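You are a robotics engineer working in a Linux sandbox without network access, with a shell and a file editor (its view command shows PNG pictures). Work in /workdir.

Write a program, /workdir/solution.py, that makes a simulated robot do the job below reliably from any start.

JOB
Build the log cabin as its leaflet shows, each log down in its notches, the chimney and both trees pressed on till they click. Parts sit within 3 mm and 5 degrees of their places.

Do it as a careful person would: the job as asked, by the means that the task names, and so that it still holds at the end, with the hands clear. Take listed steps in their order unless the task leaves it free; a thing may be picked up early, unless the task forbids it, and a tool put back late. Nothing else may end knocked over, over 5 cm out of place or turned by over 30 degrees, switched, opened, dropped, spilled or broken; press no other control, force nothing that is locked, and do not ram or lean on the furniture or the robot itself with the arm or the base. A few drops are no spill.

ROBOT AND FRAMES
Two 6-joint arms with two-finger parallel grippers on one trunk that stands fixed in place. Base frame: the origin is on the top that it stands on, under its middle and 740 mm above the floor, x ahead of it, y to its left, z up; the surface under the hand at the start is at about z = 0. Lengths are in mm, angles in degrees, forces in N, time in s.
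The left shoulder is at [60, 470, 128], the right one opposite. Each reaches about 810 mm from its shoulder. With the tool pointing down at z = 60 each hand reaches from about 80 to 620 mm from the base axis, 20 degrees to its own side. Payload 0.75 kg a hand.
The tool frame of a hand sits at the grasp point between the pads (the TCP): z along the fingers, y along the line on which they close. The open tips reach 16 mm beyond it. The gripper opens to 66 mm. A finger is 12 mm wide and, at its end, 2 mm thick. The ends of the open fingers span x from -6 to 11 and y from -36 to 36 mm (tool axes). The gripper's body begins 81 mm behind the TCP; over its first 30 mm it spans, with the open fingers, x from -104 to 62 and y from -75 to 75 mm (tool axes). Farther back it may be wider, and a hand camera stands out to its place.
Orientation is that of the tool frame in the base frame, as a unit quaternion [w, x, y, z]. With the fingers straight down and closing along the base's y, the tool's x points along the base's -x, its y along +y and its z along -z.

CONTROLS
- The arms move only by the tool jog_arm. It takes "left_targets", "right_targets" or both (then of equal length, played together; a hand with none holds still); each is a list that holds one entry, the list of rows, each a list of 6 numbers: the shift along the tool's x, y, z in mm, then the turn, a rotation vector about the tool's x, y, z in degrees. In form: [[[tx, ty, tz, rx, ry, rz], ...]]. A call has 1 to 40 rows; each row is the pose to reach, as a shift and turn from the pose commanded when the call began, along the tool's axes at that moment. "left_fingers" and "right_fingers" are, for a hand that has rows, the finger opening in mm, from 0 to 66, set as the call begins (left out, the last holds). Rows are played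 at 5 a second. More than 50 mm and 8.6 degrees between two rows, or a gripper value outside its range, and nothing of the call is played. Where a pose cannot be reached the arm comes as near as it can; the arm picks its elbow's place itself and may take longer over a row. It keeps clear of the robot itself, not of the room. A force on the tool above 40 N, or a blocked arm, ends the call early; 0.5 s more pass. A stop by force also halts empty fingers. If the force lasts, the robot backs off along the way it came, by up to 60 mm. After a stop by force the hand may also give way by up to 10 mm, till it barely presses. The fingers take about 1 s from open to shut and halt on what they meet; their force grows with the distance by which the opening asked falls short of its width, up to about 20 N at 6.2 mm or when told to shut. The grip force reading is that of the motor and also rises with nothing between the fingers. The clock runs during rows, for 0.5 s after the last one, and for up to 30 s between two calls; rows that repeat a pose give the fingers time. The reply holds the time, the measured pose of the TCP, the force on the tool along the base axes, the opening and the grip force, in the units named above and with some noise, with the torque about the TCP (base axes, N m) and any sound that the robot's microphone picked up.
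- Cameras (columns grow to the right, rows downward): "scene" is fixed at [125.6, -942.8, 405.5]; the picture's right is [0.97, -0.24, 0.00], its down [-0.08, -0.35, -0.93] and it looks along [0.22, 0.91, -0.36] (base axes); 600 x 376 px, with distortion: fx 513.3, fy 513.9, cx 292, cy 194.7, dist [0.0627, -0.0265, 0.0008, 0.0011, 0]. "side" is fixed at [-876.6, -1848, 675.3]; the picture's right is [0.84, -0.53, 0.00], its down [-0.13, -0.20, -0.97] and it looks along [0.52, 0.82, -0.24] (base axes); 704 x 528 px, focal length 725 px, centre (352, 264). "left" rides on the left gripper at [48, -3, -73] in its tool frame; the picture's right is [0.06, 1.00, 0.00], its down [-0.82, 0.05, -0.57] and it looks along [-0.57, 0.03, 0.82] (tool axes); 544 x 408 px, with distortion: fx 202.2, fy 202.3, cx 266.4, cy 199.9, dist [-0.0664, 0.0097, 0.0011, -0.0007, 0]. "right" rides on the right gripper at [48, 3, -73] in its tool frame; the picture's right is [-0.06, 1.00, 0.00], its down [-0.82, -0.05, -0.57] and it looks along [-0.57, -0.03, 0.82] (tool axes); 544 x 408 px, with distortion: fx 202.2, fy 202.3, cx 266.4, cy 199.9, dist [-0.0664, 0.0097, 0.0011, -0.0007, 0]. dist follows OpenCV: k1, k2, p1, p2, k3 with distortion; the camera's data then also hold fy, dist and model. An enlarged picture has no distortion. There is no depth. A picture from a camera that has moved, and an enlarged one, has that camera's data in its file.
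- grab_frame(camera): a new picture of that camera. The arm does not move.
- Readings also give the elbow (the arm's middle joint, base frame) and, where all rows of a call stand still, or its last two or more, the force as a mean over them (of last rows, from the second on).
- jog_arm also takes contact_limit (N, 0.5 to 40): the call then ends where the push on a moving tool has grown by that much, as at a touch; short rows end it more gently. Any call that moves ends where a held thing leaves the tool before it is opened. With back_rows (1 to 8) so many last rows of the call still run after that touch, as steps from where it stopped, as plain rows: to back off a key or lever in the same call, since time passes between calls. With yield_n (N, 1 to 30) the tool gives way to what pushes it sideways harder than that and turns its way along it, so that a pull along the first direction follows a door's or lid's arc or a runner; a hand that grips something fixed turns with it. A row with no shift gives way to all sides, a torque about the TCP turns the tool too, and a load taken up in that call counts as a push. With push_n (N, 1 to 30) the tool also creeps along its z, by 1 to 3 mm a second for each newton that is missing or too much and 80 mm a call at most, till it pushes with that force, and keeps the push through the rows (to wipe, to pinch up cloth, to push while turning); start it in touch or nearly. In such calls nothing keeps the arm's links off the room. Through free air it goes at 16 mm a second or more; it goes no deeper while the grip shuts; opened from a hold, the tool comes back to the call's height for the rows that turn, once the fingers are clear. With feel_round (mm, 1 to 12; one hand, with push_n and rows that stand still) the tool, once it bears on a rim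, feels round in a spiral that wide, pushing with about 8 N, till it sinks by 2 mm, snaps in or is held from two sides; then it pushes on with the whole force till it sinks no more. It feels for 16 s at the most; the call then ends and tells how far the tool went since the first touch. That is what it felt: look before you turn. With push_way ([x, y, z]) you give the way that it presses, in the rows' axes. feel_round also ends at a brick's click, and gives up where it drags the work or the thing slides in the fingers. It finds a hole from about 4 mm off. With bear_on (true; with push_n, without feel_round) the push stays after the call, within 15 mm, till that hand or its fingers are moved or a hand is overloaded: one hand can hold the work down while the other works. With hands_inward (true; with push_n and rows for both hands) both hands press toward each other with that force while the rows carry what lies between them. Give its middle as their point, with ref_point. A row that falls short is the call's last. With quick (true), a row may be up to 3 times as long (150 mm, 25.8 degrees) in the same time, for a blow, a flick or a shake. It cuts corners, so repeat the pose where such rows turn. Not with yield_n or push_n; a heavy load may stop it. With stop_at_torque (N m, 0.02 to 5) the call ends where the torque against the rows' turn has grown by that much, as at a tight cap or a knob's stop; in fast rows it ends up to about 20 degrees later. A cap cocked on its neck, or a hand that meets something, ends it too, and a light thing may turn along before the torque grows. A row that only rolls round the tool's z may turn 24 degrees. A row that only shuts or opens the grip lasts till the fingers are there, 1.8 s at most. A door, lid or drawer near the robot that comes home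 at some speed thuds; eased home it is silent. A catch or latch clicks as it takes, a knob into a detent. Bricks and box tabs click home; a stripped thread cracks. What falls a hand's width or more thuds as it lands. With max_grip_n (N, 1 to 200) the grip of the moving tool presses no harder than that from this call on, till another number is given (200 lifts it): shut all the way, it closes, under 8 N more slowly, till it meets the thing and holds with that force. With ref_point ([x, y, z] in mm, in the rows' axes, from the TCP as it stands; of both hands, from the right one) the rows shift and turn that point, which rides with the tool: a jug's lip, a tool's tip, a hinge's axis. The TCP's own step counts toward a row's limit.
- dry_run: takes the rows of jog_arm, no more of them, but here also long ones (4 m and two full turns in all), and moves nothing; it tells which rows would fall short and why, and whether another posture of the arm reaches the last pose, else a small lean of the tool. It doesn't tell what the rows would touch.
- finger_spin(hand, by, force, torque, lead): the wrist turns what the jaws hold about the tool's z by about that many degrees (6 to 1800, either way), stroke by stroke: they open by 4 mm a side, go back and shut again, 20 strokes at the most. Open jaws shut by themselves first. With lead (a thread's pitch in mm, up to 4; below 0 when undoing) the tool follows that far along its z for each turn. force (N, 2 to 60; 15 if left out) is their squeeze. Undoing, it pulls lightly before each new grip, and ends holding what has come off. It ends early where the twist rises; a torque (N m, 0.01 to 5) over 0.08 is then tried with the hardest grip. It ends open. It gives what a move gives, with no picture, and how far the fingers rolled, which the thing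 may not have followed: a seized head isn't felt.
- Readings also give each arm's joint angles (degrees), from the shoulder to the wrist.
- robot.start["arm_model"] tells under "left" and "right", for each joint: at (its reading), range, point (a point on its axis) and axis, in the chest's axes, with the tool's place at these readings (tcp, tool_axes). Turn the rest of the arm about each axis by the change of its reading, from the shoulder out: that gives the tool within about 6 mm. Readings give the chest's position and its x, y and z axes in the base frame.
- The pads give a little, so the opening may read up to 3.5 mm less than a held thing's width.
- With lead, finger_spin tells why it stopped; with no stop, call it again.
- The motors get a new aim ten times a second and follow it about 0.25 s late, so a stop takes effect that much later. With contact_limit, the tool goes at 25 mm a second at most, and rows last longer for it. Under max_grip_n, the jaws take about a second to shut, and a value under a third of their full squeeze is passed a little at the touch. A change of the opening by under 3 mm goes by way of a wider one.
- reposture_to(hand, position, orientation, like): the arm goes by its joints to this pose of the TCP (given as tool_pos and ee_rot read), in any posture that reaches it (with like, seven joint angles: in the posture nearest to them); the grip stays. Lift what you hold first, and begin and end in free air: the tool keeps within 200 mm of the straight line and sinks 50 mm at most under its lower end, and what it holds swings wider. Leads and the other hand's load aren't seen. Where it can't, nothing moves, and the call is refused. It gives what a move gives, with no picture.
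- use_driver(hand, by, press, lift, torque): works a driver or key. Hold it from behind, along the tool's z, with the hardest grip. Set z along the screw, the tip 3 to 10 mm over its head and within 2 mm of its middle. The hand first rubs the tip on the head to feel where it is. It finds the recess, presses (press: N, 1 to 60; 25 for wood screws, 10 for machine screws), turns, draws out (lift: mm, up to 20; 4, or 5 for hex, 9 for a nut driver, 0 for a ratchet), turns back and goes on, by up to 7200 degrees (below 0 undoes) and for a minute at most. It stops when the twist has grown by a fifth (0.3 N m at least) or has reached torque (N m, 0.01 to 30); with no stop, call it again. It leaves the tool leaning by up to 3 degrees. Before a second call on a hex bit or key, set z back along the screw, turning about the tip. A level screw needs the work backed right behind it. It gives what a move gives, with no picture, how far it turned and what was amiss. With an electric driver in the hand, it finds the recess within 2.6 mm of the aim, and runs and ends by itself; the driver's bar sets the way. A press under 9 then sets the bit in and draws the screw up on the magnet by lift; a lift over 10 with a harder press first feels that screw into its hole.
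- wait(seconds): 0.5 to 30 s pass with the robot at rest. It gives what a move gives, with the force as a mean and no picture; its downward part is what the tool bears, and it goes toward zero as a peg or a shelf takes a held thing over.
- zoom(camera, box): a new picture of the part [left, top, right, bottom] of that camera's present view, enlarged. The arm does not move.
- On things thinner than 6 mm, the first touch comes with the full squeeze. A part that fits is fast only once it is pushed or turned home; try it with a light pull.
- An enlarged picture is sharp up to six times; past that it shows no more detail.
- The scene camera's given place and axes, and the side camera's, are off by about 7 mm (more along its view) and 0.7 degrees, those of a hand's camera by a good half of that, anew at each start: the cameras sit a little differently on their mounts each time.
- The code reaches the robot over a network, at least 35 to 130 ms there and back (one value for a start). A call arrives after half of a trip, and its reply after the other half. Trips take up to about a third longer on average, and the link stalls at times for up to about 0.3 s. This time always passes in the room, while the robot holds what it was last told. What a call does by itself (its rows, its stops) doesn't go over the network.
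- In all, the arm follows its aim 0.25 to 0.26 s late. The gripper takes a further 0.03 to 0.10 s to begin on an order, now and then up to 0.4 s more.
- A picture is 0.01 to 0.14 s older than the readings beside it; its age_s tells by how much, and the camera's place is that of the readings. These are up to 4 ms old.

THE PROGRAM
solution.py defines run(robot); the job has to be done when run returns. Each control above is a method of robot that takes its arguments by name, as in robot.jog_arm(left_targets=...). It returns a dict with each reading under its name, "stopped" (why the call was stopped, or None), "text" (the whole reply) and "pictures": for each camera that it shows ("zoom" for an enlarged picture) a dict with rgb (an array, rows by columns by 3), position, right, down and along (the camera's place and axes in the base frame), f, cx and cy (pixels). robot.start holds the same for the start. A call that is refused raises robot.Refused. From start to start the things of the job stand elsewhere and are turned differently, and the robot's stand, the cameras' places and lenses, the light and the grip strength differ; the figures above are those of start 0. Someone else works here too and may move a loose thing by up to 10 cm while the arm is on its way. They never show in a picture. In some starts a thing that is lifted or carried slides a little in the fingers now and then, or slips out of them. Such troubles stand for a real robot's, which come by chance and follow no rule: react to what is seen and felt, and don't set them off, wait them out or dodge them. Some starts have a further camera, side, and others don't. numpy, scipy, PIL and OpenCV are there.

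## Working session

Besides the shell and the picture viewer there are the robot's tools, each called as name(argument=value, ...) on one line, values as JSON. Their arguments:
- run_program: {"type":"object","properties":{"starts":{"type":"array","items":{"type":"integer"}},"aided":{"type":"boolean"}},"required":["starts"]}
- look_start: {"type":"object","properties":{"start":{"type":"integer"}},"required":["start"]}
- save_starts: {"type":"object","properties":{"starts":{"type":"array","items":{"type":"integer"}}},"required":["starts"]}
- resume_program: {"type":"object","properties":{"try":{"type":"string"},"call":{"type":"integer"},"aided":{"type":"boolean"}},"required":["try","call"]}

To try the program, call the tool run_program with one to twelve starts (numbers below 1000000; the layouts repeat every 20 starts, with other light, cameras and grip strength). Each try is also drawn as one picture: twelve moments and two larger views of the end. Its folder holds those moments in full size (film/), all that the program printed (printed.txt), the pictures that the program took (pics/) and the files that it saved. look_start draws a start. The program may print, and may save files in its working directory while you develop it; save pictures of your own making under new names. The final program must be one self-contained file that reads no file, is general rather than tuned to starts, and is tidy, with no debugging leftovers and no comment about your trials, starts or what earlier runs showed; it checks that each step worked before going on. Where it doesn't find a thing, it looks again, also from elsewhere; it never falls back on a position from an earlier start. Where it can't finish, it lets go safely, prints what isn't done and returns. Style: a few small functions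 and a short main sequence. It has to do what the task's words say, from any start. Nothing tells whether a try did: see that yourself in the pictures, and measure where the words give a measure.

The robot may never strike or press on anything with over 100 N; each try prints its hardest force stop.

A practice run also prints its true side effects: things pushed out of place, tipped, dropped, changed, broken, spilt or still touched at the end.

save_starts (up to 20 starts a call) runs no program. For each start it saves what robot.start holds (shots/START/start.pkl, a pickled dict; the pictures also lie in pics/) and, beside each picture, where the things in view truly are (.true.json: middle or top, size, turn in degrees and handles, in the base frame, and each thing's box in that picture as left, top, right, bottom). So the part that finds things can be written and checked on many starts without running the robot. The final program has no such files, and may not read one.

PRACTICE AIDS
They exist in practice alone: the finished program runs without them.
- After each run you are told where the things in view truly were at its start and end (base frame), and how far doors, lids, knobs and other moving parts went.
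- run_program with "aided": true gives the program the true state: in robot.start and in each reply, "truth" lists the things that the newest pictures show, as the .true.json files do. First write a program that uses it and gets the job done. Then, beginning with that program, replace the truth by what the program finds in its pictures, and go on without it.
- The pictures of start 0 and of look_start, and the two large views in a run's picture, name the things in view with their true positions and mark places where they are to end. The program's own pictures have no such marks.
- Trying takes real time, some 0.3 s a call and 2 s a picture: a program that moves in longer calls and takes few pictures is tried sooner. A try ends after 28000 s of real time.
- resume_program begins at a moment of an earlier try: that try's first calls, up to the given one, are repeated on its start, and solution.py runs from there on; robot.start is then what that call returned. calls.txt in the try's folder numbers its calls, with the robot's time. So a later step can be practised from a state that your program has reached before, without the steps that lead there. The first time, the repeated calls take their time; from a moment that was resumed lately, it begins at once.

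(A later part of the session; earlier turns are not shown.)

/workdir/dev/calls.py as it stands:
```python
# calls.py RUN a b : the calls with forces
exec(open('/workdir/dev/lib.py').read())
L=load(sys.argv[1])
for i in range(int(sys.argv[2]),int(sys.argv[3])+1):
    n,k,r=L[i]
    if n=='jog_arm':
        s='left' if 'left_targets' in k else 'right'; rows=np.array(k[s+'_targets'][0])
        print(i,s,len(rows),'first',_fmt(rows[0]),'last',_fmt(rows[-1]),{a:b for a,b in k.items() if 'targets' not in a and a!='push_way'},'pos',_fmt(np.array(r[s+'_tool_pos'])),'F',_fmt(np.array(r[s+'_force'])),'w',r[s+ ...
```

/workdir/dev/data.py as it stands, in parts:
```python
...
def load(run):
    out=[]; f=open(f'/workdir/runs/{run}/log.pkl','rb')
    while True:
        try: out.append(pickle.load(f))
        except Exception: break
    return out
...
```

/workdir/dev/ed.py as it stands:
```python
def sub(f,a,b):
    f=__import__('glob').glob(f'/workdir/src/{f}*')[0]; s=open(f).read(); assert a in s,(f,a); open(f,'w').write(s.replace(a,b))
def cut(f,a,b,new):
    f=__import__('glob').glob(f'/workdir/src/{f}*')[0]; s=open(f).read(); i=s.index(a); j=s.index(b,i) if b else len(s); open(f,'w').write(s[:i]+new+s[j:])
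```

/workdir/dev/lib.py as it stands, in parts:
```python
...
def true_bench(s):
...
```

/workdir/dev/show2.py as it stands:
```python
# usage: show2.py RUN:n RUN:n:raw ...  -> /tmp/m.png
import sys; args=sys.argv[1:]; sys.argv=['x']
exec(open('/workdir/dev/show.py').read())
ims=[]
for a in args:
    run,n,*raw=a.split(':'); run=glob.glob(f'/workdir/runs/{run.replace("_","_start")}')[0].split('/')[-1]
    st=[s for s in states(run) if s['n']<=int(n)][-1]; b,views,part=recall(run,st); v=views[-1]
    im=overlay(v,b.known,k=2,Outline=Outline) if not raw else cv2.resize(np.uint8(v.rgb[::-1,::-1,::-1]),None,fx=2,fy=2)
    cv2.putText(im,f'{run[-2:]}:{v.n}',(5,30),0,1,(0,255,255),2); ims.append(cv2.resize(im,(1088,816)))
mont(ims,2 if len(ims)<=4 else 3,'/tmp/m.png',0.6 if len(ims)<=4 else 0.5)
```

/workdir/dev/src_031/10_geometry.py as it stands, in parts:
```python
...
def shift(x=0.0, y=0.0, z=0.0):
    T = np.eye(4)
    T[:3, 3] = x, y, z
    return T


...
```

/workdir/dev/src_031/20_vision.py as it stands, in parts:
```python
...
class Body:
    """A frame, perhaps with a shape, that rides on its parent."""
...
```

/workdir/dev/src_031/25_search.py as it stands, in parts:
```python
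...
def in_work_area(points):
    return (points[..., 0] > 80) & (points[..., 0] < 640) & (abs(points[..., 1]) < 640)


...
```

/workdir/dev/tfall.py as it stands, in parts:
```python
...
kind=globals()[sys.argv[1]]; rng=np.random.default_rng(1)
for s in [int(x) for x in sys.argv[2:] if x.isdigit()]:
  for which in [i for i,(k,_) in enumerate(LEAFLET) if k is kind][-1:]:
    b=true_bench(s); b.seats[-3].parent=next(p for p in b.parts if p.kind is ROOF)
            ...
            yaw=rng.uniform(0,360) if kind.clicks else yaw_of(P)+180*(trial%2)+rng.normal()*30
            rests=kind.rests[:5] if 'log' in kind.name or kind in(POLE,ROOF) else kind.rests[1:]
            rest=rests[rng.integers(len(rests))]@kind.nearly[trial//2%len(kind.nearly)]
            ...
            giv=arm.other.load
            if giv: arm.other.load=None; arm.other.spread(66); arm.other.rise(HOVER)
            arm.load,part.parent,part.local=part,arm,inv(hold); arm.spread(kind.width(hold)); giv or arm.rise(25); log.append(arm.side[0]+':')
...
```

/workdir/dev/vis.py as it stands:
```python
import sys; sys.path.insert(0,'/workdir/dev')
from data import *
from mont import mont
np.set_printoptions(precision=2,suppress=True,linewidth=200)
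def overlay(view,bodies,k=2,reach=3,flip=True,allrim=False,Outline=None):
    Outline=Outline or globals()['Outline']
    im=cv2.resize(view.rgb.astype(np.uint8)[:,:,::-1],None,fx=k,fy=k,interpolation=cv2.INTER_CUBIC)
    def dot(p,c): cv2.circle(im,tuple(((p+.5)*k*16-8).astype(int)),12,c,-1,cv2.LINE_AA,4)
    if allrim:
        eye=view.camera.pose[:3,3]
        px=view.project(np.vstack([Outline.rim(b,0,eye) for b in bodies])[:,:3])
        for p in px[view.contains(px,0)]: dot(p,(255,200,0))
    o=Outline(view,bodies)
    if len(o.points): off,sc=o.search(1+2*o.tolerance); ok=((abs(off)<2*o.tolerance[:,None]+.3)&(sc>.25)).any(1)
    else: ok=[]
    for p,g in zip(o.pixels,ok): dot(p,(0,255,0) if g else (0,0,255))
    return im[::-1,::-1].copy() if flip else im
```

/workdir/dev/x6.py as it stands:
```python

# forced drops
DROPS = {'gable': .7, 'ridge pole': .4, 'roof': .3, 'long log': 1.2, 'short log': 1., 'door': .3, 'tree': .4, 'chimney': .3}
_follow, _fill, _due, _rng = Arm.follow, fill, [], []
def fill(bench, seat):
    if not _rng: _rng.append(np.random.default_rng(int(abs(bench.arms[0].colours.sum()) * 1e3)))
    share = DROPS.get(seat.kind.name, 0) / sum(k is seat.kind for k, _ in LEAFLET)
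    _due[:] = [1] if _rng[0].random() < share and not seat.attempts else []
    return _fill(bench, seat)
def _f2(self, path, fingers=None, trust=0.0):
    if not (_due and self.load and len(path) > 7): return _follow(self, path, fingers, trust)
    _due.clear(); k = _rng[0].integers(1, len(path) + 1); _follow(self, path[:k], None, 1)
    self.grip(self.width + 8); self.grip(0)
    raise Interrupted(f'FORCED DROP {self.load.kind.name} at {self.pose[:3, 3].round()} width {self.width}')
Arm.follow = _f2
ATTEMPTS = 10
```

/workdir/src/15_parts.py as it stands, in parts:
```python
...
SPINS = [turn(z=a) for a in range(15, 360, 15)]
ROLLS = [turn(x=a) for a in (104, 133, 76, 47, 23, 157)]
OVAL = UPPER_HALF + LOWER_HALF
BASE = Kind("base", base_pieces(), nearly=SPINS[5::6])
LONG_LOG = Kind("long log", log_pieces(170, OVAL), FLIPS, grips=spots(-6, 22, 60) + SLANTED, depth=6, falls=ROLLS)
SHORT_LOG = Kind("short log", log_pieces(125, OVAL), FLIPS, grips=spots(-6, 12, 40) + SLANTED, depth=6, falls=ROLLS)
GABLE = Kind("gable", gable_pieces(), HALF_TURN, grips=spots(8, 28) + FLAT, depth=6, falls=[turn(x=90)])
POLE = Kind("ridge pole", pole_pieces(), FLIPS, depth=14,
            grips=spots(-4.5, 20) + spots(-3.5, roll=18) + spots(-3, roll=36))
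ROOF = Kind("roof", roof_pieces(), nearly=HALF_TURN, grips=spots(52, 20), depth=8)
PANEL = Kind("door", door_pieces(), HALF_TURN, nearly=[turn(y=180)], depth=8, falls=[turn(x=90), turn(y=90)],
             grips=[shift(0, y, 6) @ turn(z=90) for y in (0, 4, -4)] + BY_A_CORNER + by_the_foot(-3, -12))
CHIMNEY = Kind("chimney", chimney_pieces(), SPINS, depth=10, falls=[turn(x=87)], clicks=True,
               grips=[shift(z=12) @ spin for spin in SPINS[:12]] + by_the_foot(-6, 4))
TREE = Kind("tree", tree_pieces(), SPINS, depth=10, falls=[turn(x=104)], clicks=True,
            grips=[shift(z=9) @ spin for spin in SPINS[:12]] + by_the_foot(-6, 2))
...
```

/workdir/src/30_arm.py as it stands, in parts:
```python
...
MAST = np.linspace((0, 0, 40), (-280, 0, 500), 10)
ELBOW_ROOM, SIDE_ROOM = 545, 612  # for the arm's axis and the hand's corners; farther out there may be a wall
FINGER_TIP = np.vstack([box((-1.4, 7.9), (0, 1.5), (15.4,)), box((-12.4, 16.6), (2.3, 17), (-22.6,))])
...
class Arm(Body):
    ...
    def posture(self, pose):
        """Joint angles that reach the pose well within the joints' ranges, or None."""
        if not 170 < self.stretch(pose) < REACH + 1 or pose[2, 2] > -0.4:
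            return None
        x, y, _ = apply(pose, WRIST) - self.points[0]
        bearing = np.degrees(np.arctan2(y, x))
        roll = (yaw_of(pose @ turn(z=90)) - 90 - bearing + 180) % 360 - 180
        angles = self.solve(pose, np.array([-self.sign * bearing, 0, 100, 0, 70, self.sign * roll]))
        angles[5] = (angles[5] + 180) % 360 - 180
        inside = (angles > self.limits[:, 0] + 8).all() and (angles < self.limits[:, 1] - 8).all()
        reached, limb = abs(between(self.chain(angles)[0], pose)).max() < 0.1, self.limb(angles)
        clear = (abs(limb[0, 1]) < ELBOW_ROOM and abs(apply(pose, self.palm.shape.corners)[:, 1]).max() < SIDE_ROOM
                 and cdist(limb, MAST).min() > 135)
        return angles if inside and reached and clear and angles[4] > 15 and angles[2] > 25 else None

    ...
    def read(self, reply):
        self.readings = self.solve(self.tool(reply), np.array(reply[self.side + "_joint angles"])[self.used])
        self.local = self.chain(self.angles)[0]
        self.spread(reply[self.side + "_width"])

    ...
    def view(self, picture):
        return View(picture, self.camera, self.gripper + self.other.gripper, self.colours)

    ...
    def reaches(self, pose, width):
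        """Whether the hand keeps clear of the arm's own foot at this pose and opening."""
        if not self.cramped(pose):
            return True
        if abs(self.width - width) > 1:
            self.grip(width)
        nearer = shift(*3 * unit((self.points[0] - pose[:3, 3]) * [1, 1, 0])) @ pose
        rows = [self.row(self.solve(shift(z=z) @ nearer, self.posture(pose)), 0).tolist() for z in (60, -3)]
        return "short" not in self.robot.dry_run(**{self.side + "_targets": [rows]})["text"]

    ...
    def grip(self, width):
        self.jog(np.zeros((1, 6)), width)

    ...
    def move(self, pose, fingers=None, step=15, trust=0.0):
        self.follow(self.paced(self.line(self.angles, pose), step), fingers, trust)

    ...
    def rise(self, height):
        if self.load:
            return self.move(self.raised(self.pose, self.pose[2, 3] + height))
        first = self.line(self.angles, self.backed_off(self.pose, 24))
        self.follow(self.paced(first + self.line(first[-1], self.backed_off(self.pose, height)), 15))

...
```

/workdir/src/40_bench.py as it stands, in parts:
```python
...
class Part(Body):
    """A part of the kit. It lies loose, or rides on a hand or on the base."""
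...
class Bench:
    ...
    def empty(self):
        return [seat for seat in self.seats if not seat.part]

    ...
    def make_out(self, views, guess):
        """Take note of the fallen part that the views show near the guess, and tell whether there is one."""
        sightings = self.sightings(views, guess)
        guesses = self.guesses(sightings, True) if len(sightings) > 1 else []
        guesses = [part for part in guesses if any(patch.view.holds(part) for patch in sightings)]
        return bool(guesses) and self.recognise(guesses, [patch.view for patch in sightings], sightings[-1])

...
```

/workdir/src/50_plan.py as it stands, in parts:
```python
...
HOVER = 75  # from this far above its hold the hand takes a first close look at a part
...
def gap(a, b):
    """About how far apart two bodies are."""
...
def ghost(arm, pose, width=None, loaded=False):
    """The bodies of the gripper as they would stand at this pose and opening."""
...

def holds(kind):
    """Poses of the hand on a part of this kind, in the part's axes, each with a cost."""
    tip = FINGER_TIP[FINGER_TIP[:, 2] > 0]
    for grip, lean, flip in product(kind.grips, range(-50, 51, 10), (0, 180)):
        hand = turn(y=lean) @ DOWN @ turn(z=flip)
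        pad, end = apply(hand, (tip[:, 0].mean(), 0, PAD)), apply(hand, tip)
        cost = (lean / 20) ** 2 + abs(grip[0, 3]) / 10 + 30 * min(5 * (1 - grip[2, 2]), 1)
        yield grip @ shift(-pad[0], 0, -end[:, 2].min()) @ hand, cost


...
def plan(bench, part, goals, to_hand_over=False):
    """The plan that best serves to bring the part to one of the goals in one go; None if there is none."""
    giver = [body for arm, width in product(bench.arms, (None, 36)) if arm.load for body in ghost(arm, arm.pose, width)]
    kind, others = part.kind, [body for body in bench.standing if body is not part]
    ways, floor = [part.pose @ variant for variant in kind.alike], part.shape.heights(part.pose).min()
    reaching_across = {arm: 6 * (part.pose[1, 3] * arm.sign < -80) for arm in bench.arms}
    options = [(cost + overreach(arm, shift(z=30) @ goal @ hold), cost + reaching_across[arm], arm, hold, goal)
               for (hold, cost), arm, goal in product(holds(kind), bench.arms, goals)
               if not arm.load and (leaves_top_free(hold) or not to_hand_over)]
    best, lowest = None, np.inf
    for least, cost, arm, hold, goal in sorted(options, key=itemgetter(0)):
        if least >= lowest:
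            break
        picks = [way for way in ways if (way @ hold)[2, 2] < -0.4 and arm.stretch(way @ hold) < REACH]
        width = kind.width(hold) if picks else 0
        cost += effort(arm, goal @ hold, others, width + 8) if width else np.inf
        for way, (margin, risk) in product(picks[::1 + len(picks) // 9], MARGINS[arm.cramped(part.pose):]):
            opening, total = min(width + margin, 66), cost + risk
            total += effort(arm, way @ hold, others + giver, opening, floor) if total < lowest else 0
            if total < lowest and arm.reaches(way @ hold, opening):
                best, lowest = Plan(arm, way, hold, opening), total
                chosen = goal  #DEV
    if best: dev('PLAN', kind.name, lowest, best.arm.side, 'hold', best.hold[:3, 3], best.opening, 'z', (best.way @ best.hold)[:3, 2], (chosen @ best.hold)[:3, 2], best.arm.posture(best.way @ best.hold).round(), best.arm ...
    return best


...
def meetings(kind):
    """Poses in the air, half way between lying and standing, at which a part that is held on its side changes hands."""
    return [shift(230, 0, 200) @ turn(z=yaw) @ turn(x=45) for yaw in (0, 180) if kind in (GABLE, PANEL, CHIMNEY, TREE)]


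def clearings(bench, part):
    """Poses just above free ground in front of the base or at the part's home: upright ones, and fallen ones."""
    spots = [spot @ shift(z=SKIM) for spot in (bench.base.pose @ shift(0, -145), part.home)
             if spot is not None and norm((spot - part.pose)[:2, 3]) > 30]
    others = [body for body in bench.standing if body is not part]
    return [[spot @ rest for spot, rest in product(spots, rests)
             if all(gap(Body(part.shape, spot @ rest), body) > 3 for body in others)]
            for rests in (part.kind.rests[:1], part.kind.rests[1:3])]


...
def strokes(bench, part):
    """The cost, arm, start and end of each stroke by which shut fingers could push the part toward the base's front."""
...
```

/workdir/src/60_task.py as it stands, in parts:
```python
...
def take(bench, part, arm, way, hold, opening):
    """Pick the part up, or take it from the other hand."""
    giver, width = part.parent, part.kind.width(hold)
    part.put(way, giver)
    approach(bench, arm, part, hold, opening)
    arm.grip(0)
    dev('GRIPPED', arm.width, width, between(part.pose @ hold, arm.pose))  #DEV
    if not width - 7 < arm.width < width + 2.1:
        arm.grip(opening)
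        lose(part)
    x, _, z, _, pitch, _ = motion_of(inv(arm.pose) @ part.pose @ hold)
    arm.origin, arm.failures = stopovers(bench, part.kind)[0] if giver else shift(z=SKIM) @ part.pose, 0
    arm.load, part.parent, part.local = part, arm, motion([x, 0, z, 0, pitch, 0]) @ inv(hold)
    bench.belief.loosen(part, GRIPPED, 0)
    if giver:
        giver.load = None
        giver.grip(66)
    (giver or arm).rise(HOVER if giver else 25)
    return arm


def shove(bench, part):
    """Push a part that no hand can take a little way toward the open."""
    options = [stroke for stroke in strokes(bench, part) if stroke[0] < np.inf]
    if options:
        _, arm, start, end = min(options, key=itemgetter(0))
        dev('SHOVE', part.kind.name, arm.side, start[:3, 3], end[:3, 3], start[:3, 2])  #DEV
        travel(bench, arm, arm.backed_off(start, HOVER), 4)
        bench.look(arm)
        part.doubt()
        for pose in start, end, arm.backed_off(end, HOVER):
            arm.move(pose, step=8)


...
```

```bash
cd /workdir; awk '/FORCED DROP short/{f=1} f' runs/033_start76/dev.txt | grep -vE "look|guess|pale" | cut -c1-220 | sed -n 6,20p; awk '/FORCED DROP tree/{f=1} f' runs/033_start82/dev.txt | grep -vE "look|travel|guess|pale" | cut -c1-220 | head -20;  awk '/FORCED DROP chim/{f=1} f' runs/033_start81/dev.txt | grep -vE "look|travel|pale" | cut -c1-220 | head -8; awk '/FORCED DROP roof/{f=1} f' runs/033_start84/dev.txt | grep -vE "look|travel|pale" | cut -c1-220 | head -24
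```

```text
 306  413 EXAMINE 3 145.93 487.58 21.00
 306  413 travel left [270 165 270] height 270.00
 309  421 travel left [305 400 300] height 269.44
 311  425 travel left [410 375 270] height 270.00
 313  427 travel right [270 -95 270] height 270.00
 315  430 travel right [305 -330 300] height 269.75
 317  433 travel right [410 -305 270] height 270.00
 319  436 travel right [379 -118 270] height 268.18
 321  438 travel right [220 -195 270] height 269.95
 323  441 travel right [340 -425 300] height 270.47
 325  444 travel left [400 165 270] height 269.18
 327  447 travel left [220 265 270] height 269.40
 329  450 travel left [-3.92 267 191] height 190.71
 331  454 travel left [272 330 145] height 144.83
 333  459 travel left [263 398 299] height 146.71
 806 1178 INTERRUPTED FORCED DROP tree at [ 264. -157.  209.] width 0.0
 814 1195 EXAMINE 5 254.18 -116.13 45.39
 814 1195 FOUND tree 0.99 [262 -142 19.4] -172.79 [-.04 .98 -.22]
 814 1195 PLAN tree 31.50 right hold [-.00 9.98 2.11] 31.00 z [.31 -.08 -.95] [.00 .77 -.64] [69 15 112 -24 53 -16] [61 2 106 41 34 -56]
 821 1218   settle [.29 .82 -1.95] 0.25
 822 1219 GRIPPED 16.80 17.00 [.59 .92 -.38 .26 -.15 -.28]
 825 1225 PLAN tree 8.60 left hold [-.00 -5.11 23.9] 44.00 z [-.01 -.91 -.41] [.34 .01 -.94] [57 -2 120 89 30 76] [76 14 111 -25 53 -87]
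 832 1248   settle [-.19 -.87 .34] 0.28
 833 1249 GRIPPED 28.60 30.00 [-1.89 -.13 -.19 .52 -.07 -.06]
 834 1255 SOUND heard: thud
 836 1260 STOP stopped in row 6 (left hand): the held thing left the tool; the commanded pose is now the measured one
 836 1260 INTERRUPTED stopped in row 6 (left hand): the held thing left the tool; the commanded pose is now the measured one
 846 1287 EXAMINE 5 119.75 42.26 45.39
 846 1287 FOUND tree 0.99 [93.9 29.3 18.8] 124.07 [-.20 .96 -.21]
 846 1287 PLAN tree 4.88 right hold [1.5 -5.62 23] 44.00 z [-.41 -.28 -.87] [.48 .15 -.87] [44 18 111 5 81 8] [83 47 58 -30 65 -104]
 853 1312 GRIPPED 28.20 30.00 [.47 -.10 -.84 -.28 -.08 -.08]
 860 1333 inspect [.84 -.71 1.36 -.82 -1.54 -.67] True
 863 1335 inspect [.05 -.11 -1.32 .02 -.56 -.25] True
 863 1335 OVER [-.15 -.40 3.09 .23 -.43 .10]
 864 1337   settle [-.91 -.28 -2.57] 0.55
 675  953 INTERRUPTED FORCED DROP chimney at [308. -26. 214.] width 0.1
 730 1044 INTERRUPTED no chimney is to be seen
 784 1132 INTERRUPTED no chimney is to be seen
 838 1220 INTERRUPTED no chimney is to be seen
 892 1309 INTERRUPTED no chimney is to be seen
 946 1399 INTERRUPTED no chimney is to be seen
1000 1488 INTERRUPTED no chimney is to be seen
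1054 1575 INTERRUPTED no chimney is to be seen
 618  856 INTERRUPTED FORCED DROP roof at [332.  49. 219.] width 0.0
 641  892 BELIED base [317 47.1 .00]
 641  892   guess base 0.08 [.08] -8.33 [383 54.9 .29] 94.55 [.02 .00 1]
 641  892   guess base 0.02 [.02] -9.18 [377 70.4 -.90] -169.43 [.00 -.00 1]
 641  892   guess base 0.08 [.08] -9.61 [377 54.5 .60] -85.63 [-.02 .00 1]
 641  892   guess base 0.05 [.05] -9.56 [383 60.2 5.85] 6.72 [-.00 .02 1]
 643  896   guess base 0.36 [.39] 0.07 [331 50.6 -20.1] -5.58 [-.05 -.02 1]
 643  896   guess base 0.51 [.51] 0.29 [318 47.8 1.07] 84.84 [.00 .01 1]
 643  896   guess base 0.38 [.40] 0.16 [330 51.3 -14.6] 174.06 [.07 .05 1]
 643  896   guess base 0.82 [.82] 0.18 [318 47.7 1.02] -95.14 [-.00 -.01 1]
 657  922 EXAMINE 4 350.76 61.38 42.57
 669  946 EXAMINE 4 338.34 122.67 42.57
 669  946   guess roof 0.70 [.96 .90 .54] 0.52 [325 49.3 63.6] -95.55 [-.00 -.44 .90]
 675  961 EXAMINE 4 335.03 -30.27 166.57
 683  979 EXAMINE 4 312.89 107.47 42.57
 683  979   guess roof 0.21 [.46 .48 .05] -0.06 [341 67.2 53.4] 74.53 [-.34 .21 .92]
 691  995 EXAMINE 4 373.14 47.24 166.57
 699 1014 EXAMINE 4 321.06 -14.76 166.57
 699 1014   guess roof 0.57 [.98 .61 .57] 0.71 [324 73.2 50.4] -95.56 [.00 -.60 .80]
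 705 1028 EXAMINE 4 324.87 -12.73 166.57
 705 1028   guess roof 0.57 [1 .82 .53] 0.71 [320 70.9 40.1] 82.00 [-.08 .69 .72]
 713 1047 EXAMINE 4 341.66 108.90 42.57
 713 1047   guess roof 0.18 [.65 .16 .06] 0.40 [355 59.5 47.1] 63.81 [-.32 -.40 .86]
 716 1057 BELIED base [317 46.1 .00]
```

```bash
cd /workdir; python3 dev/calls.py 033_start82 828 837 | cut -c1-240; python3 - <<'EOF'
exec(open('/workdir/dev/lib.py').read())
L=load('033_start82')
for i in range(832,837): print(i,[ (k,L[i][2][k]) for k in ('left_width','right_width','left_finger_force','right_finger_force')])
EOF
awk '$1>=333' runs/033_start76/dev.txt | grep -vE "look|guess|pale" | cut -c1-220 | sed -n 1,14p;  awk '$1>=864' runs/033_start82/dev.txt | grep -E "PLAN|FOUND|PLACED|INTERR" | cut -c1-200 | head; python3 dev/show2.py 033_82:831 033_76:335 033_81:678 033_84:669
```

```text
828 left 5 first [1.59 .44 -.97 -.02 .17 .46] last [-11.3 -2.39 5.77 .39 -.44 .56] {} pos [232 21.6 273] F [1.1 .50 4.5] w 44.1 q [57.1 -6.2 .00 112 69.9 31.9 101] 
830 left 9 first [1.39 -1.73 -1.7 .23 .19 .01] last [-51.5 -6.23 20.1 .81 -.07 -.41] {} pos [235 24.7 218] F [.00 -.40 4.2] w 44.1 q [56.7 -2.8 .00 119 88.2 29.5 79.6] 
832 left 8 first [15.7 3.58 -8.54 -.25 1.82 1.5] last [.12 2.78 .90 -.39 -.38 .06] {} pos [233 23.5 217] F [-1.7 -.70 5.6] w 44.1 q [57.1 -2.7 .00 119 87 29.3 81] 
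833 left 1 first [.00 .00 .00 .00 .00 .00] last [.00 .00 .00 .00 .00 .00] {'left_fingers': 0.0} pos [234 23.4 216] F [3.5 -2.2 4.8] w 28.6 q [57.2 -2.7 .00 119 86.9 28.8 81.2] 
834 right 1 first [.00 .00 .00 .00 .00 .00] last [.00 .00 .00 .00 .00 .00] {'right_fingers': 66.0} pos [226 -6.6 204] F [-.20 -.70 -2] w 25.9 q [61.6 1.9 .00 106 40.4 34.6 -51.8] 
835 right 10 first [-2.48 -.33 -3.11 -.02 -.29 -.54] last [-58.8 2.04 -53.8 .59 -.13 -.40] {} pos [228 -9.8 239] F [-7.1 -2.4 -36.5] w 25.0 q [61.5 1.9 .00 96.3 29.7 46.6 -40] 
836 right 22 first [33 -1.28 25.4 -1.63 5.11 .15] last [217 -58.8 -258 43.1 38.6 85.2] {} pos [238 -35.6 256] F [-5.4 -9.3 -4] w 65.4 q [59 -.40 .00 94.1 26.2 54.3 -32.9] stopped in row 6 (left hand): the held thing left the tool; 
837 right 20 first [-3.65 2.15 -11.2 .43 -1.02 -.39] last [210 -60.3 -232 37.3 27.1 83.1] {} pos [277 -342 286] F [8.2 6.2 3.6] w 65.4 q [30.8 -18.9 .00 98.3 -.40 101 35.1] 
832 [('left_width', 44.1), ('right_width', 16.8), ('left_finger_force', 0.1), ('right_finger_force', 24.0)]
833 [('left_width', 28.6), ('right_width', 16.8), ('left_finger_force', 23.8), ('right_finger_force', 23.7)]
834 [('left_width', 30.1), ('right_width', 25.9), ('left_finger_force', 23.9), ('right_finger_force', 0.0)]
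835 [('left_width', 29.5), ('right_width', 25.0), ('left_finger_force', 23.6), ('right_finger_force', 0.1)]
836 [('left_width', 0.3), ('right_width', 65.4), ('left_finger_force', 11.6), ('right_finger_force', 0.1)]
 333  459 travel left [263 398 299] height 146.71
 335  462 EXAMINE 3 147.25 480.75 21.00
 335  462 travel left [340 495 300] height 298.47
 338  470 travel left [210 477 280] height 280.00
 340  472 travel left [24.7 272 210] height 209.82
 342  477 travel left [287 350 145] height 144.81
 344  481 travel left [248 388 299] height 143.08
 346  484 EXAMINE 3 147.63 487.61 21.00
 346  484 travel left [270 165 270] height 270.00
 348  490 travel left [-7.77 267 191] height 190.68
 350  494 travel left [252 237 191] height 189.53
 352  498 travel left [245 405 309] height 192.90
 354  501 EXAMINE 3 148.38 477.33 21.00
 354  501 travel left [305 400 300] height 300.00
 889 1376 PLACED tree [-.55 .19 .32 .51 .28 -.35]
 889 1376 INTERRUPTED no hand could take the tree as it lay
 900 1424 FOUND tree 0.99 [93.2 29.3 18.9] 131.25 [-.62 .76 -.21]
 906 1457 INTERRUPTED no hand could take the tree as it lay
 916 1482 FOUND tree 1.00 [62.5 86.5 18.9] 101.58 [-.06 .98 -.21]
 922 1514 INTERRUPTED no hand could take the tree as it lay
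 930 1536 FOUND tree 1.00 [79.9 81.6 19] 72.72 [-.50 .84 -.22]
 930 1536 INTERRUPTED no hand could take the tree as it lay
 939 1571 FOUND tree 1.00 [80.2 81.6 19.1] 65.69 [-.05 .97 -.22]
 939 1571 INTERRUPTED no hand could take the tree as it lay
```

View /tmp/m.png

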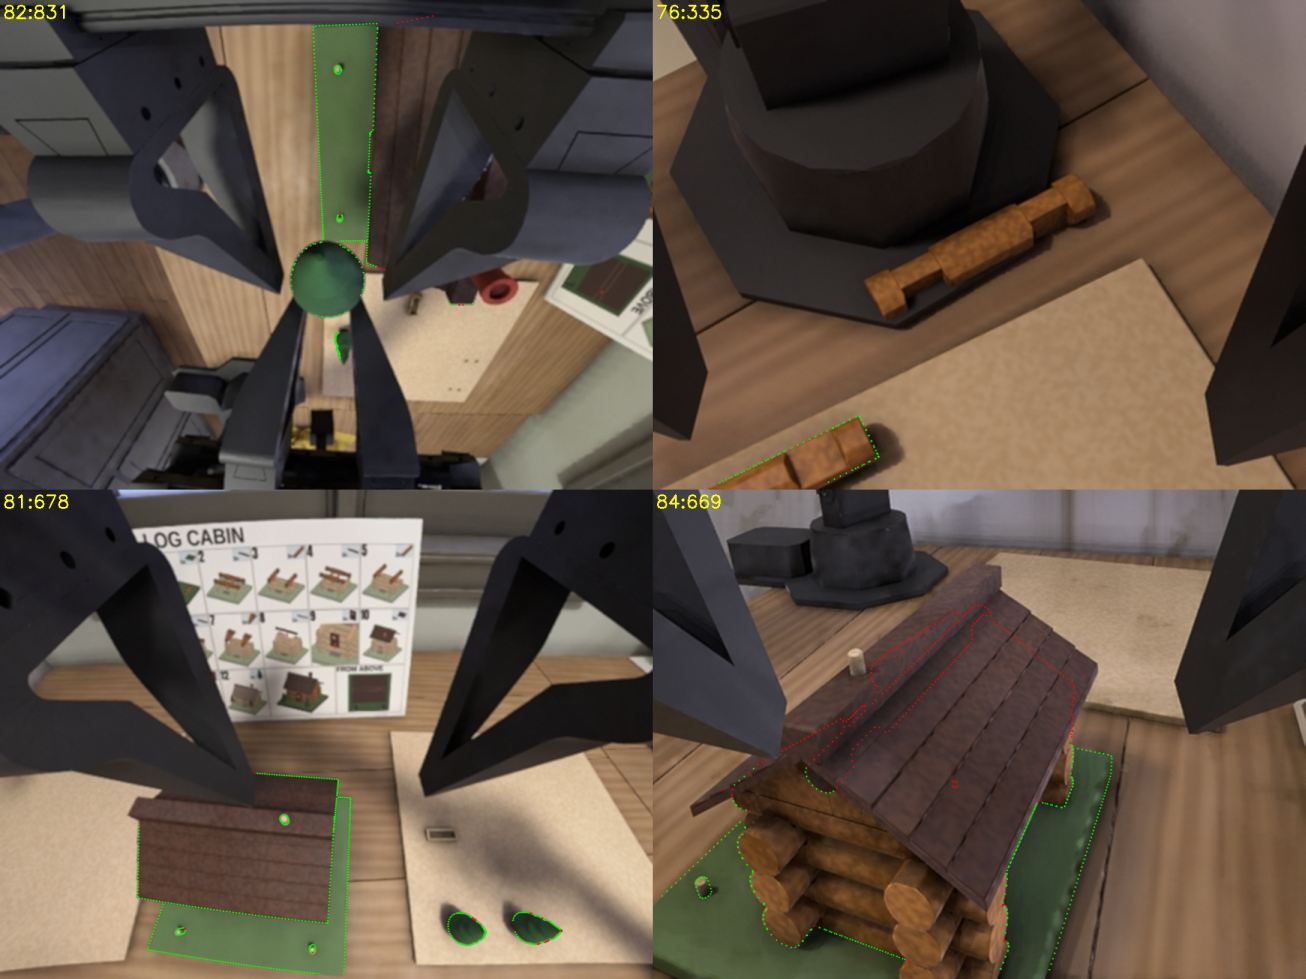

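```bash
cd /workdir; ls runs/033_start81/film | tr '\n' ' '; python3 dev/calls.py 033_start81 673 677 | cut -c1-60; grep SOUND runs/033_start81/dev.txt | tail -3; python3 dev/show2.py 033_81:681:raw 033_81:687:raw 033_81:693:raw 033_81:695:raw 033_81:697:raw 033_81:701:raw
```

```text
00_0s.png 01_48s.png 02_104s.png 03_162s.png 04_255s.png 05_398s.png 06_646s.png 07_798s.png 08_990s.png 09_1220s.png 10_1502s.png 11_1840s.png 673 right 17 first [4.65 1.83 3.61 -.74 1.07 -.08] last [-35
674 right 1 first [.00 .00 .00 .00 .00 .00] last [.00 .00 .0
675 right 1 first [.00 .00 .00 .00 .00 .00] last [.00 .00 .0
676 left 15 first [-4.84 .71 -4.42 .86 -.05 -.90] last [-104
677 right 13 first [-.70 -1.38 -1.36 -.40 -.30 .20] last [29
 391  512 SOUND heard: thud
 674  952 SOUND heard: thud
```

View /workdir/runs/033_start81/film.png

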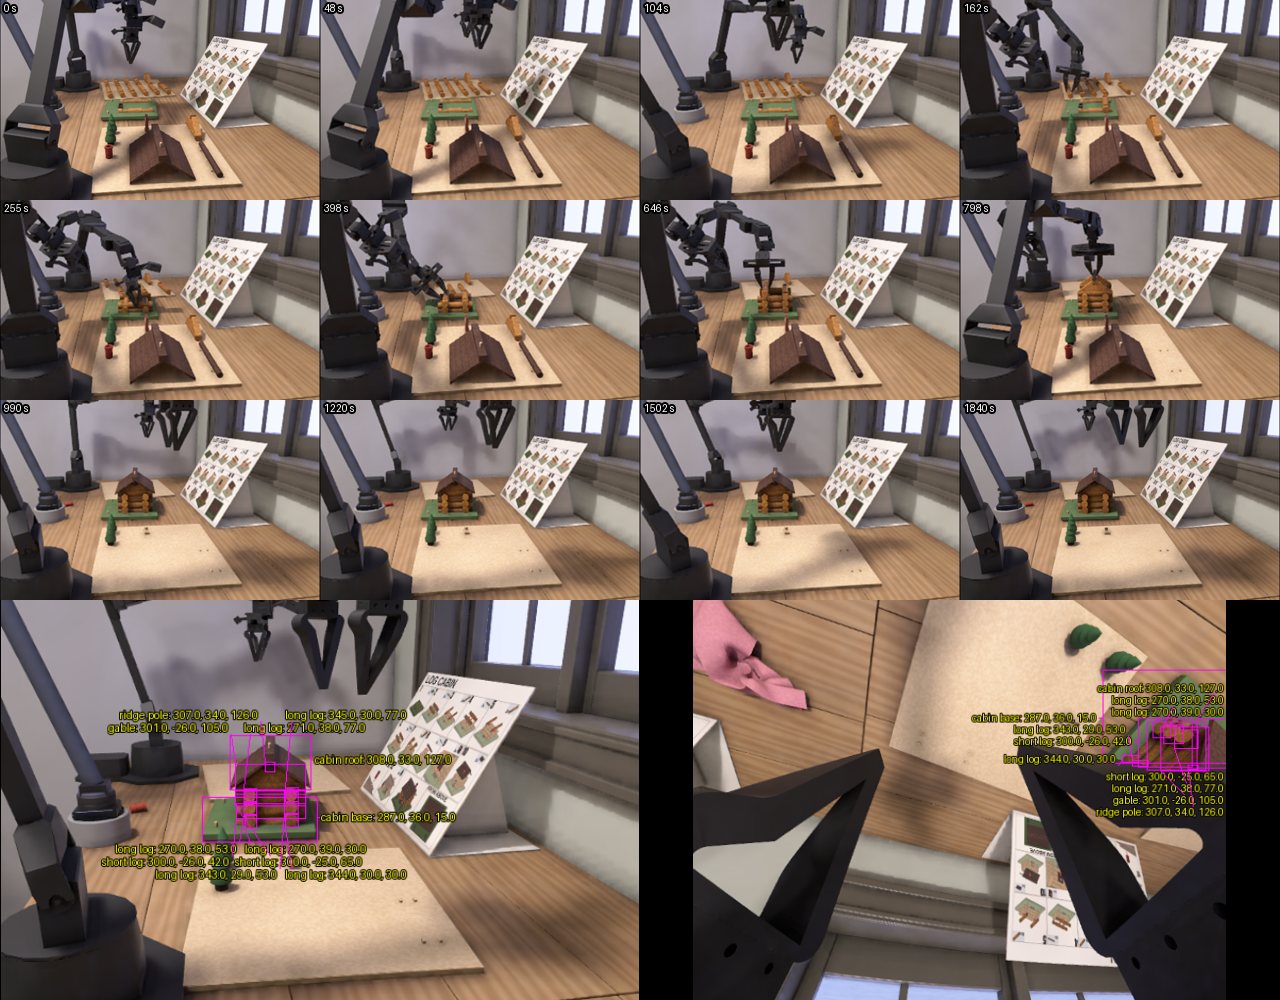

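```bash
cd /workdir; awk '$1>=333' runs/033_start76/dev.txt | grep -E "PLAN|FOUND|PLACED|INTERR|SHOVE|guess" | cut -c1-220 | sed -n 1,24p; python3 - <<'EOF'
exec(open('/workdir/dev/lib.py').read())
L=load('033_start76'); k=0
for i,(n,kw,r) in enumerate(L):
    for l in r['text'].split('\n'):
        if 'out of reach' in l or (n=='dry_run' and i>300 and k<6): print(i,n,l[:300]); k+=1
b=true_bench(0); print(b.arms[0].limits, b.arms[0].points)
EOF
```

```text
 381  546   guess short log 0.68 [.61 .69 .78] 0.88 [148 486 11.1] 86.98 [-.01 -.13 .99]
 381  546   guess short log 0.71 [.54 .80 .80] 0.92 [147 486 11.1] -91.74 [.05 .92 -.38]
 381  546   guess short log 0.67 [.48 .79 .78] 0.92 [147 487 11.1] -91.64 [.06 .91 -.40]
 381  546   guess short log 0.69 [.44 .79 .84] 0.94 [147 486 11.1] -91.30 [.05 .99 -.15]
 381  546   guess short log 0.65 [.52 .77 .76] 0.87 [147 486 9.99] 87.55 [-.03 .44 .90]
 381  546   guess short log 0.65 [.52 .78 .73] 0.88 [147 486 10.1] 87.61 [-.03 .41 .91]
 381  546   guess short log 0.65 [.51 .79 .73] 0.84 [147 486 9.95] -92.52 [.03 .42 -.91]
 381  546 FOUND short log 0.71 [148 486 14.3] -91.00 [.06 .95 -.30]
 412  550 SHOVE short log left [129 486 27.5] [189 486 27.5] [-.42 -.00 -.91]
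 414  566 INTERRUPTED the arm fell short
 446  570 SHOVE short log left [129 486 27.5] [189 486 27.5] [-.42 -.00 -.91]
 447  580 INTERRUPTED the arm fell short
 479  584 SHOVE short log left [129 486 27.5] [189 486 27.5] [-.42 -.00 -.91]
 480  593 INTERRUPTED the arm fell short
 513  598 SHOVE short log left [129 486 27.5] [189 486 27.5] [-.42 -.00 -.91]
 514  606 INTERRUPTED the arm fell short
 547  613 SHOVE short log left [129 486 27.5] [189 486 27.5] [-.42 -.00 -.91]
 548  619 INTERRUPTED the arm fell short
 580  624 SHOVE short log left [129 486 27.5] [189 486 27.5] [-.42 -.00 -.91]
 581  632 INTERRUPTED the arm fell short
 612  633 SHOVE short log left [129 486 27.5] [189 486 27.5] [-.42 -.00 -.91]
 613  643 INTERRUPTED the arm fell short
 645  648 SHOVE short log left [129 486 27.5] [189 486 27.5] [-.42 -.00 -.91]
 646  656 INTERRUPTED the arm fell short
383 dry_run left hand would fall short: row 1, 2 (row 1: the arm would meet the robot's body; short by 31.0 mm and 9.0 degrees; no clear posture reaches the last pose from here)
384 dry_run left hand would fall short: row 1, 2 (row 1: joint 6 at its end (1 is at the shoulder); short by 227.0 mm and 111.0 degrees; no clear posture reaches the last pose from here)
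385 dry_run left hand would fall short: row 1, 2 (row 1: the arm would meet the robot's body; short by 25.0 mm and 8.0 degrees; no clear posture reaches the last pose from here)
386 dry_run left hand would fall short: row 1, 2 (row 1: joint 6 at its end (1 is at the shoulder); short by 226.0 mm and 107.0 degrees; no clear posture reaches the last pose from here)
387 dry_run left hand would fall short: row 1, 2 (row 1: joint 6 at its end (1 is at the shoulder); short by 227.0 mm and 111.0 degrees; no clear posture reaches the last pose from here)
388 dry_run left hand would fall short: row 1, 2 (row 1: joint 6 at its end (1 is at the shoulder); short by 226.0 mm and 107.0 degrees; no clear posture reaches the last pose from here)
414 jog_arm left hand out of reach, approached as far as the arm can: row 15 (row 15: the arm would meet the robot's body; short by 3.0 mm and 2.0 degrees)
447 jog_arm left hand out of reach, approached as far as the arm can: row 2 (row 2: the arm would meet the robot's body; short by 6.0 mm and 2.0 degrees)
480 jog_arm left hand out of reach, approached as far as the arm can: row 2 (row 2: the arm would meet the robot's body; short by 8.0 mm and 3.0 degrees)
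514 jog_arm left hand out of reach, approached as far as the arm can: row 2 (row 2: the arm would meet the robot's body; short by 8.0 mm and 3.0 degrees)
548 jog_arm left hand out of reach, approached as far as the arm can: row 2 (row 2: the arm would meet the robot's body; short by 7.0 mm and 3.0 degrees)
581 jog_arm left hand out of reach, approached as far as the arm can: row 2 (row 2: the arm would meet the robot's body; short by 7.0 mm and 3.0 degrees)
613 jog_arm left hand out of reach, approached as far as the arm can: row 2 (row 2: the arm would meet the robot's body; short by 7.0 mm and 3.0 degrees)
646 jog_arm left hand out of reach, approached as far as the arm can: row 2 (row 2: the arm would meet the robot's body; short by 7.0 mm and 3.0 degrees)
693 jog_arm left hand out of reach, approached as far as the arm can: row 2 (row 2: the arm would meet the robot's body; short by 7.0 mm and 3.0 degrees)
[[-175.  175.]
 [-104.   70.]
 [   2.  178.]
 [-175.  175.]
 [-105.  126.]
 [-175.  175.]] [[ 59.9 470.2  79.9]
 [ 59.9 470.2 127.9]
 [ 91.  434.4 430.1]
 [219.  287.5 475.2]
 [282.9 214.  497.7]
 [282.2 214.7 393. ]]
```

```bash
cd /workdir; cat > /tmp/e.py <<'EOF'
exec(open('/workdir/dev/ed.py').read())
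sub('60','''    options = [stroke for stroke in strokes(bench, part) if stroke[0] < np.inf]
    if options:
        _, arm, start, end = min(options, key=itemgetter(0))
''','''    options = ((arm, start, end) for cost, arm, start, end in sorted(strokes(bench, part), key=itemgetter(0))
               if cost < np.inf and arm.reaches(start, 4))
    for arm, start, end in islice(options, 1):
''')
sub('30','for z in (60, -3)]','for z in (75, -3)]')
sub('25','(points[..., 0] > 80)','(points[..., 0] > 0)')
sub('30','''cdist(limb, MAST).min() > 135)''','''(cdist(limb, MAST).min(1) > MAST_ROOM).all())''')
sub('30','''ELBOW_ROOM, SIDE''','''MAST_ROOM = [135] * 6 + [110, 80]  # for points along the arm, from the elbow to the TCP
ELBOW_ROOM, SIDE''')
sub('15','(104, 133, 76, 47, 23, 157)','(133, 104, 76, 47, 23, 157)')
sub('50','''    return [[spot @ rest for spot, rest in product(spots, rests)
             if all(gap(Body(part.shape, spot @ rest), body) > 3 for body in others)]
            for rests in (part.kind.rests[:1], part.kind.rests[1:3])]''','''    return [[spot @ rest for spot in spots if all(gap(Body(part.shape, spot @ rest), body) > 3 for body in others)]
            for rest in part.kind.rests[:3]]''')
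sub('50',"at the part's home: upright ones, and fallen ones.","at the part's home, for each way it can lie.")
sub('50','if kind in (GABLE, PANEL, CHIMNEY, TREE)]','if kind not in (POLE, ROOF)]')
sub('50','''    giver = [body for arm, width in product(bench.arms, (None, 36)) if arm.load for body in ghost(arm, arm.pose, width)]
''','''    giver = [body for arm, x in product(bench.arms, (-3, 3)) if arm.load
             for body in ghost(arm, arm.pose @ shift(x), arm.width + 6)]
''')
sub('50','''in product(holds(kind), bench.arms, goals)
''','''in product(holds(kind, 3 if giver else 0), bench.arms, goals)
''')
sub('50','''def holds(kind):
    """Poses of the hand on a part of this kind, in the part's axes, each with a cost."""''','''def holds(kind, higher):
    """Poses of the hand on a part of this kind, in the part's axes and so much higher up, each with a cost."""''')
sub('50','yield grip @ shift(-pad','yield shift(z=higher) @ grip @ shift(-pad')
sub('60','''        giver.grip(66)
    (giver or arm).rise(HOVER if giver else 25)
''','''        giver.grip(giver.width + 7)
        giver.move(giver.pose @ shift(z=-55), step=10)
    (giver or arm).rise(25)
''')
sub('40','''        guesses = [part for part in guesses if any(patch.view.holds(part) for patch in sightings)]
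''','''        guesses += [Part(seat.kind, seat.pose) for seat in self.empty[:1] if len(sightings) > 1 and seat.kind is ROOF]
        guesses = [part for part in guesses if any(patch.view.holds(part) for patch in sightings)]
''')
EOF
python3 /tmp/e.py; sed -i "s/if k is kind\]\[-1:\]/if k is kind][slice(1,2) if 'first' in sys.argv else slice(-1,None)]/; s/rests=kind.rests\[:5\] if/rests=kind.rests[2:4] if 'side' in sys.argv else kind.rests[:5] if/; s/arm.other.spread(66); arm.other.rise(HOVER)/arm.other.move(arm.other.pose@shift(z=-55)); arm.other.rise(25)/" dev/tfall.py
export OMP_NUM_THREADS=1; ( (timeout 170 python3 dev/tfall.py TREE 2 v | cut -c1-200 | tail -7;  timeout 280 python3 dev/tfall.py LONG_LOG 14 0 1 first side; timeout 100 python3 dev/tfall.py GABLE 0 1) > /tmp/r0.txt 2>&1 & (timeout 180 python3 dev/tfall.py LONG_LOG 14 first side front v | tail -13; timeout 180 python3 dev/tfall.py SHORT_LOG 0 16 14 first side; timeout 180 python3 dev/tfall.py CHIMNEY 0) > /tmp/r1.txt 2>&1; wait); cat /tmp/r0.txt /tmp/r1.txt | cut -c1-320
```

```text
AT [228 -223 28.9] top [.72 -.65 -.24] gap 20
PLAN tree 31.39 right hold [-.00 9.98 2.11] 31.00 z [-.12 .10 -.99] [.00 .77 -.64] [49 1 129 12 51 83] [61 2 106 41 34 -56]
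PLAN tree 6.72 left hold [.00 1 29.2] 44.00 z [-.00 -.91 -.42] [.34 .01 -.94] [58 -3 117 82 29 -96] [79 40 66 -21 72 87]
AT [259 -217 28.9] top [-.97 -.00 -.24] gap 20
PLAN tree 32.03 right hold [-.00 9.98 2.11] 31.00 z [.16 .00 -.99] [.00 .77 -.64] [57 2 128 -11 46 -116] [61 2 106 41 34 -56]
PLAN tree 6.72 left hold [.00 1 29.2] 44.00 z [-.00 -.91 -.42] [.34 .01 -.94] [58 -3 117 82 29 -96] [79 40 66 -21 72 87]
tree 2 r:meet>l:seat(22) r:meet>l:seat(15) r:meet>l:seat(24) r:meet>l:seat(17) r:meet>l:seat(14) r:meet>l:seat(12)
long log 14 l:meet>r:seat(6) l:meet>r:seat(7) l:meet>r:seat(7) l:meet>r:seat(9) l:meet>r:seat(6) l:meet>r:seat(8)
long log 0 l:stop>l:seat(9) l:meet>r:seat(9) l:stop>l:seat(8) l:meet>r:seat(8) l:meet>r:seat(8) l:meet>r:seat(9)
long log 1 l:meet>r:seat(9) l:meet>r:seat(7) l:meet>r:seat(8) l:meet>r:seat(6) l:meet>r:seat(9) l:meet>r:seat(8)
gable 0 r:meet>l:seat(2) r:meet>l:seat(2) r:meet>l:seat(2) r:meet>l:seat(3) r:meet>l:seat(2) r:meet>l:seat(1)
gable 1 r:meet>l:seat(2) r:meet>l:seat(2) r:meet>l:seat(2) r:meet>l:seat(2) r:meet>l:seat(2) r:meet>l:seat(2)
AT [227 28.4 11.3] top [-.72 -.11 -.68] gap 18.76
PLAN long log 45.94 left hold [-4.24 4.82 10.3] 30.00 z [-.39 .12 -.91] [-.40 -.20 -.89] [62 43 67 17 88 -25] [46 44 63 26 83 137]
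AT [227 28.4 10.7] top [-.97 -.07 -.24] gap 20
PLAN long log 38.18 right hold [-3.25 11.9 .00] 38.00 z [.24 .02 -.97] [-.00 .71 -.71] [77 38 73 -15 65 -12] [62 3 102 33 39 43]
PLAN long log 45.26 left hold [-27.1 .00 11.9] 30.00 z [.34 -.66 -.66] [.02 -.34 -.94] [77 -2 109 -24 27 -78] [50 24 95 16 45 134]
AT [227 28.4 10.7] top [-.97 -.07 .24] gap 20
PLAN long log 37.80 right hold [.19 13 4.72] 39.00 z [.05 .51 -.86] [.50 .37 -.78] [69 26 100 18 26 -42] [80 8 91 -31 55 99]
PLAN long log 32.07 left hold [-27.1 .00 11.9] 30.00 z [-.34 -.66 -.66] [.02 -.34 -.94] [51 14 89 49 64 25] [50 24 95 16 45 134]
AT [227 28.4 11.3] top [-.73 -.02 .68] gap 20
PLAN long log 37.29 right hold [.19 2.76 12] 29.00 z [.47 .51 -.72] [-.23 .49 -.84] [81 26 108 -73 24 43] [51 43 67 34 60 -54]
long log 14 l:seat(5) r:meet>l:seat(13) r:meet>l:seat(14) r:seat(5)
short log 0 l:stop>r:seat(8) l:meet>r:seat(13) l:stop>r:seat(5) l:stop>r:seat(7) l:stop>r:seat(6) l:stop>r:seat(6)
short log 16 l:stop>r:seat(6) l:stop>r:seat(4) l:stop>r:seat(4) l:stop>r:seat(4) l:stop>r:seat(4) l:meet>r:stop>r:seat(19)
short log 14 l:stop>r:seat(4) l:stop>r:seat(4) l:stop>r:seat(4) l:stop>r:seat(4) l:meet>r:stop>r:seat(16) l:stop>r:seat(4)
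chimney 0 r:meet>l:seat(36) r:meet>l:seat(19) r:seat(6) r:meet>l:seat(34) r:seat(6) r:seat(6)
```

```bash
cd /workdir; sed -i 's/spots(-6, 22, 60)/spots(-6, 22, 36, 60)/' src/15_parts.py; sed -i "s/^DROPS.*/DROPS = {'gable': .8, 'roof': .3, 'long log': 2.5, 'short log': 1., 'tree': .9, 'chimney': .3}/" dev/x6.py; python3 dev/build.py final; python3 dev/lint.py;  python3 dev/build.py dev/x6.py
```

```text
1736 lines
unused run
long fn __init__ 25
long fn refine 27
unused BOARD
[]
[]
190 functions
1822 lines
```

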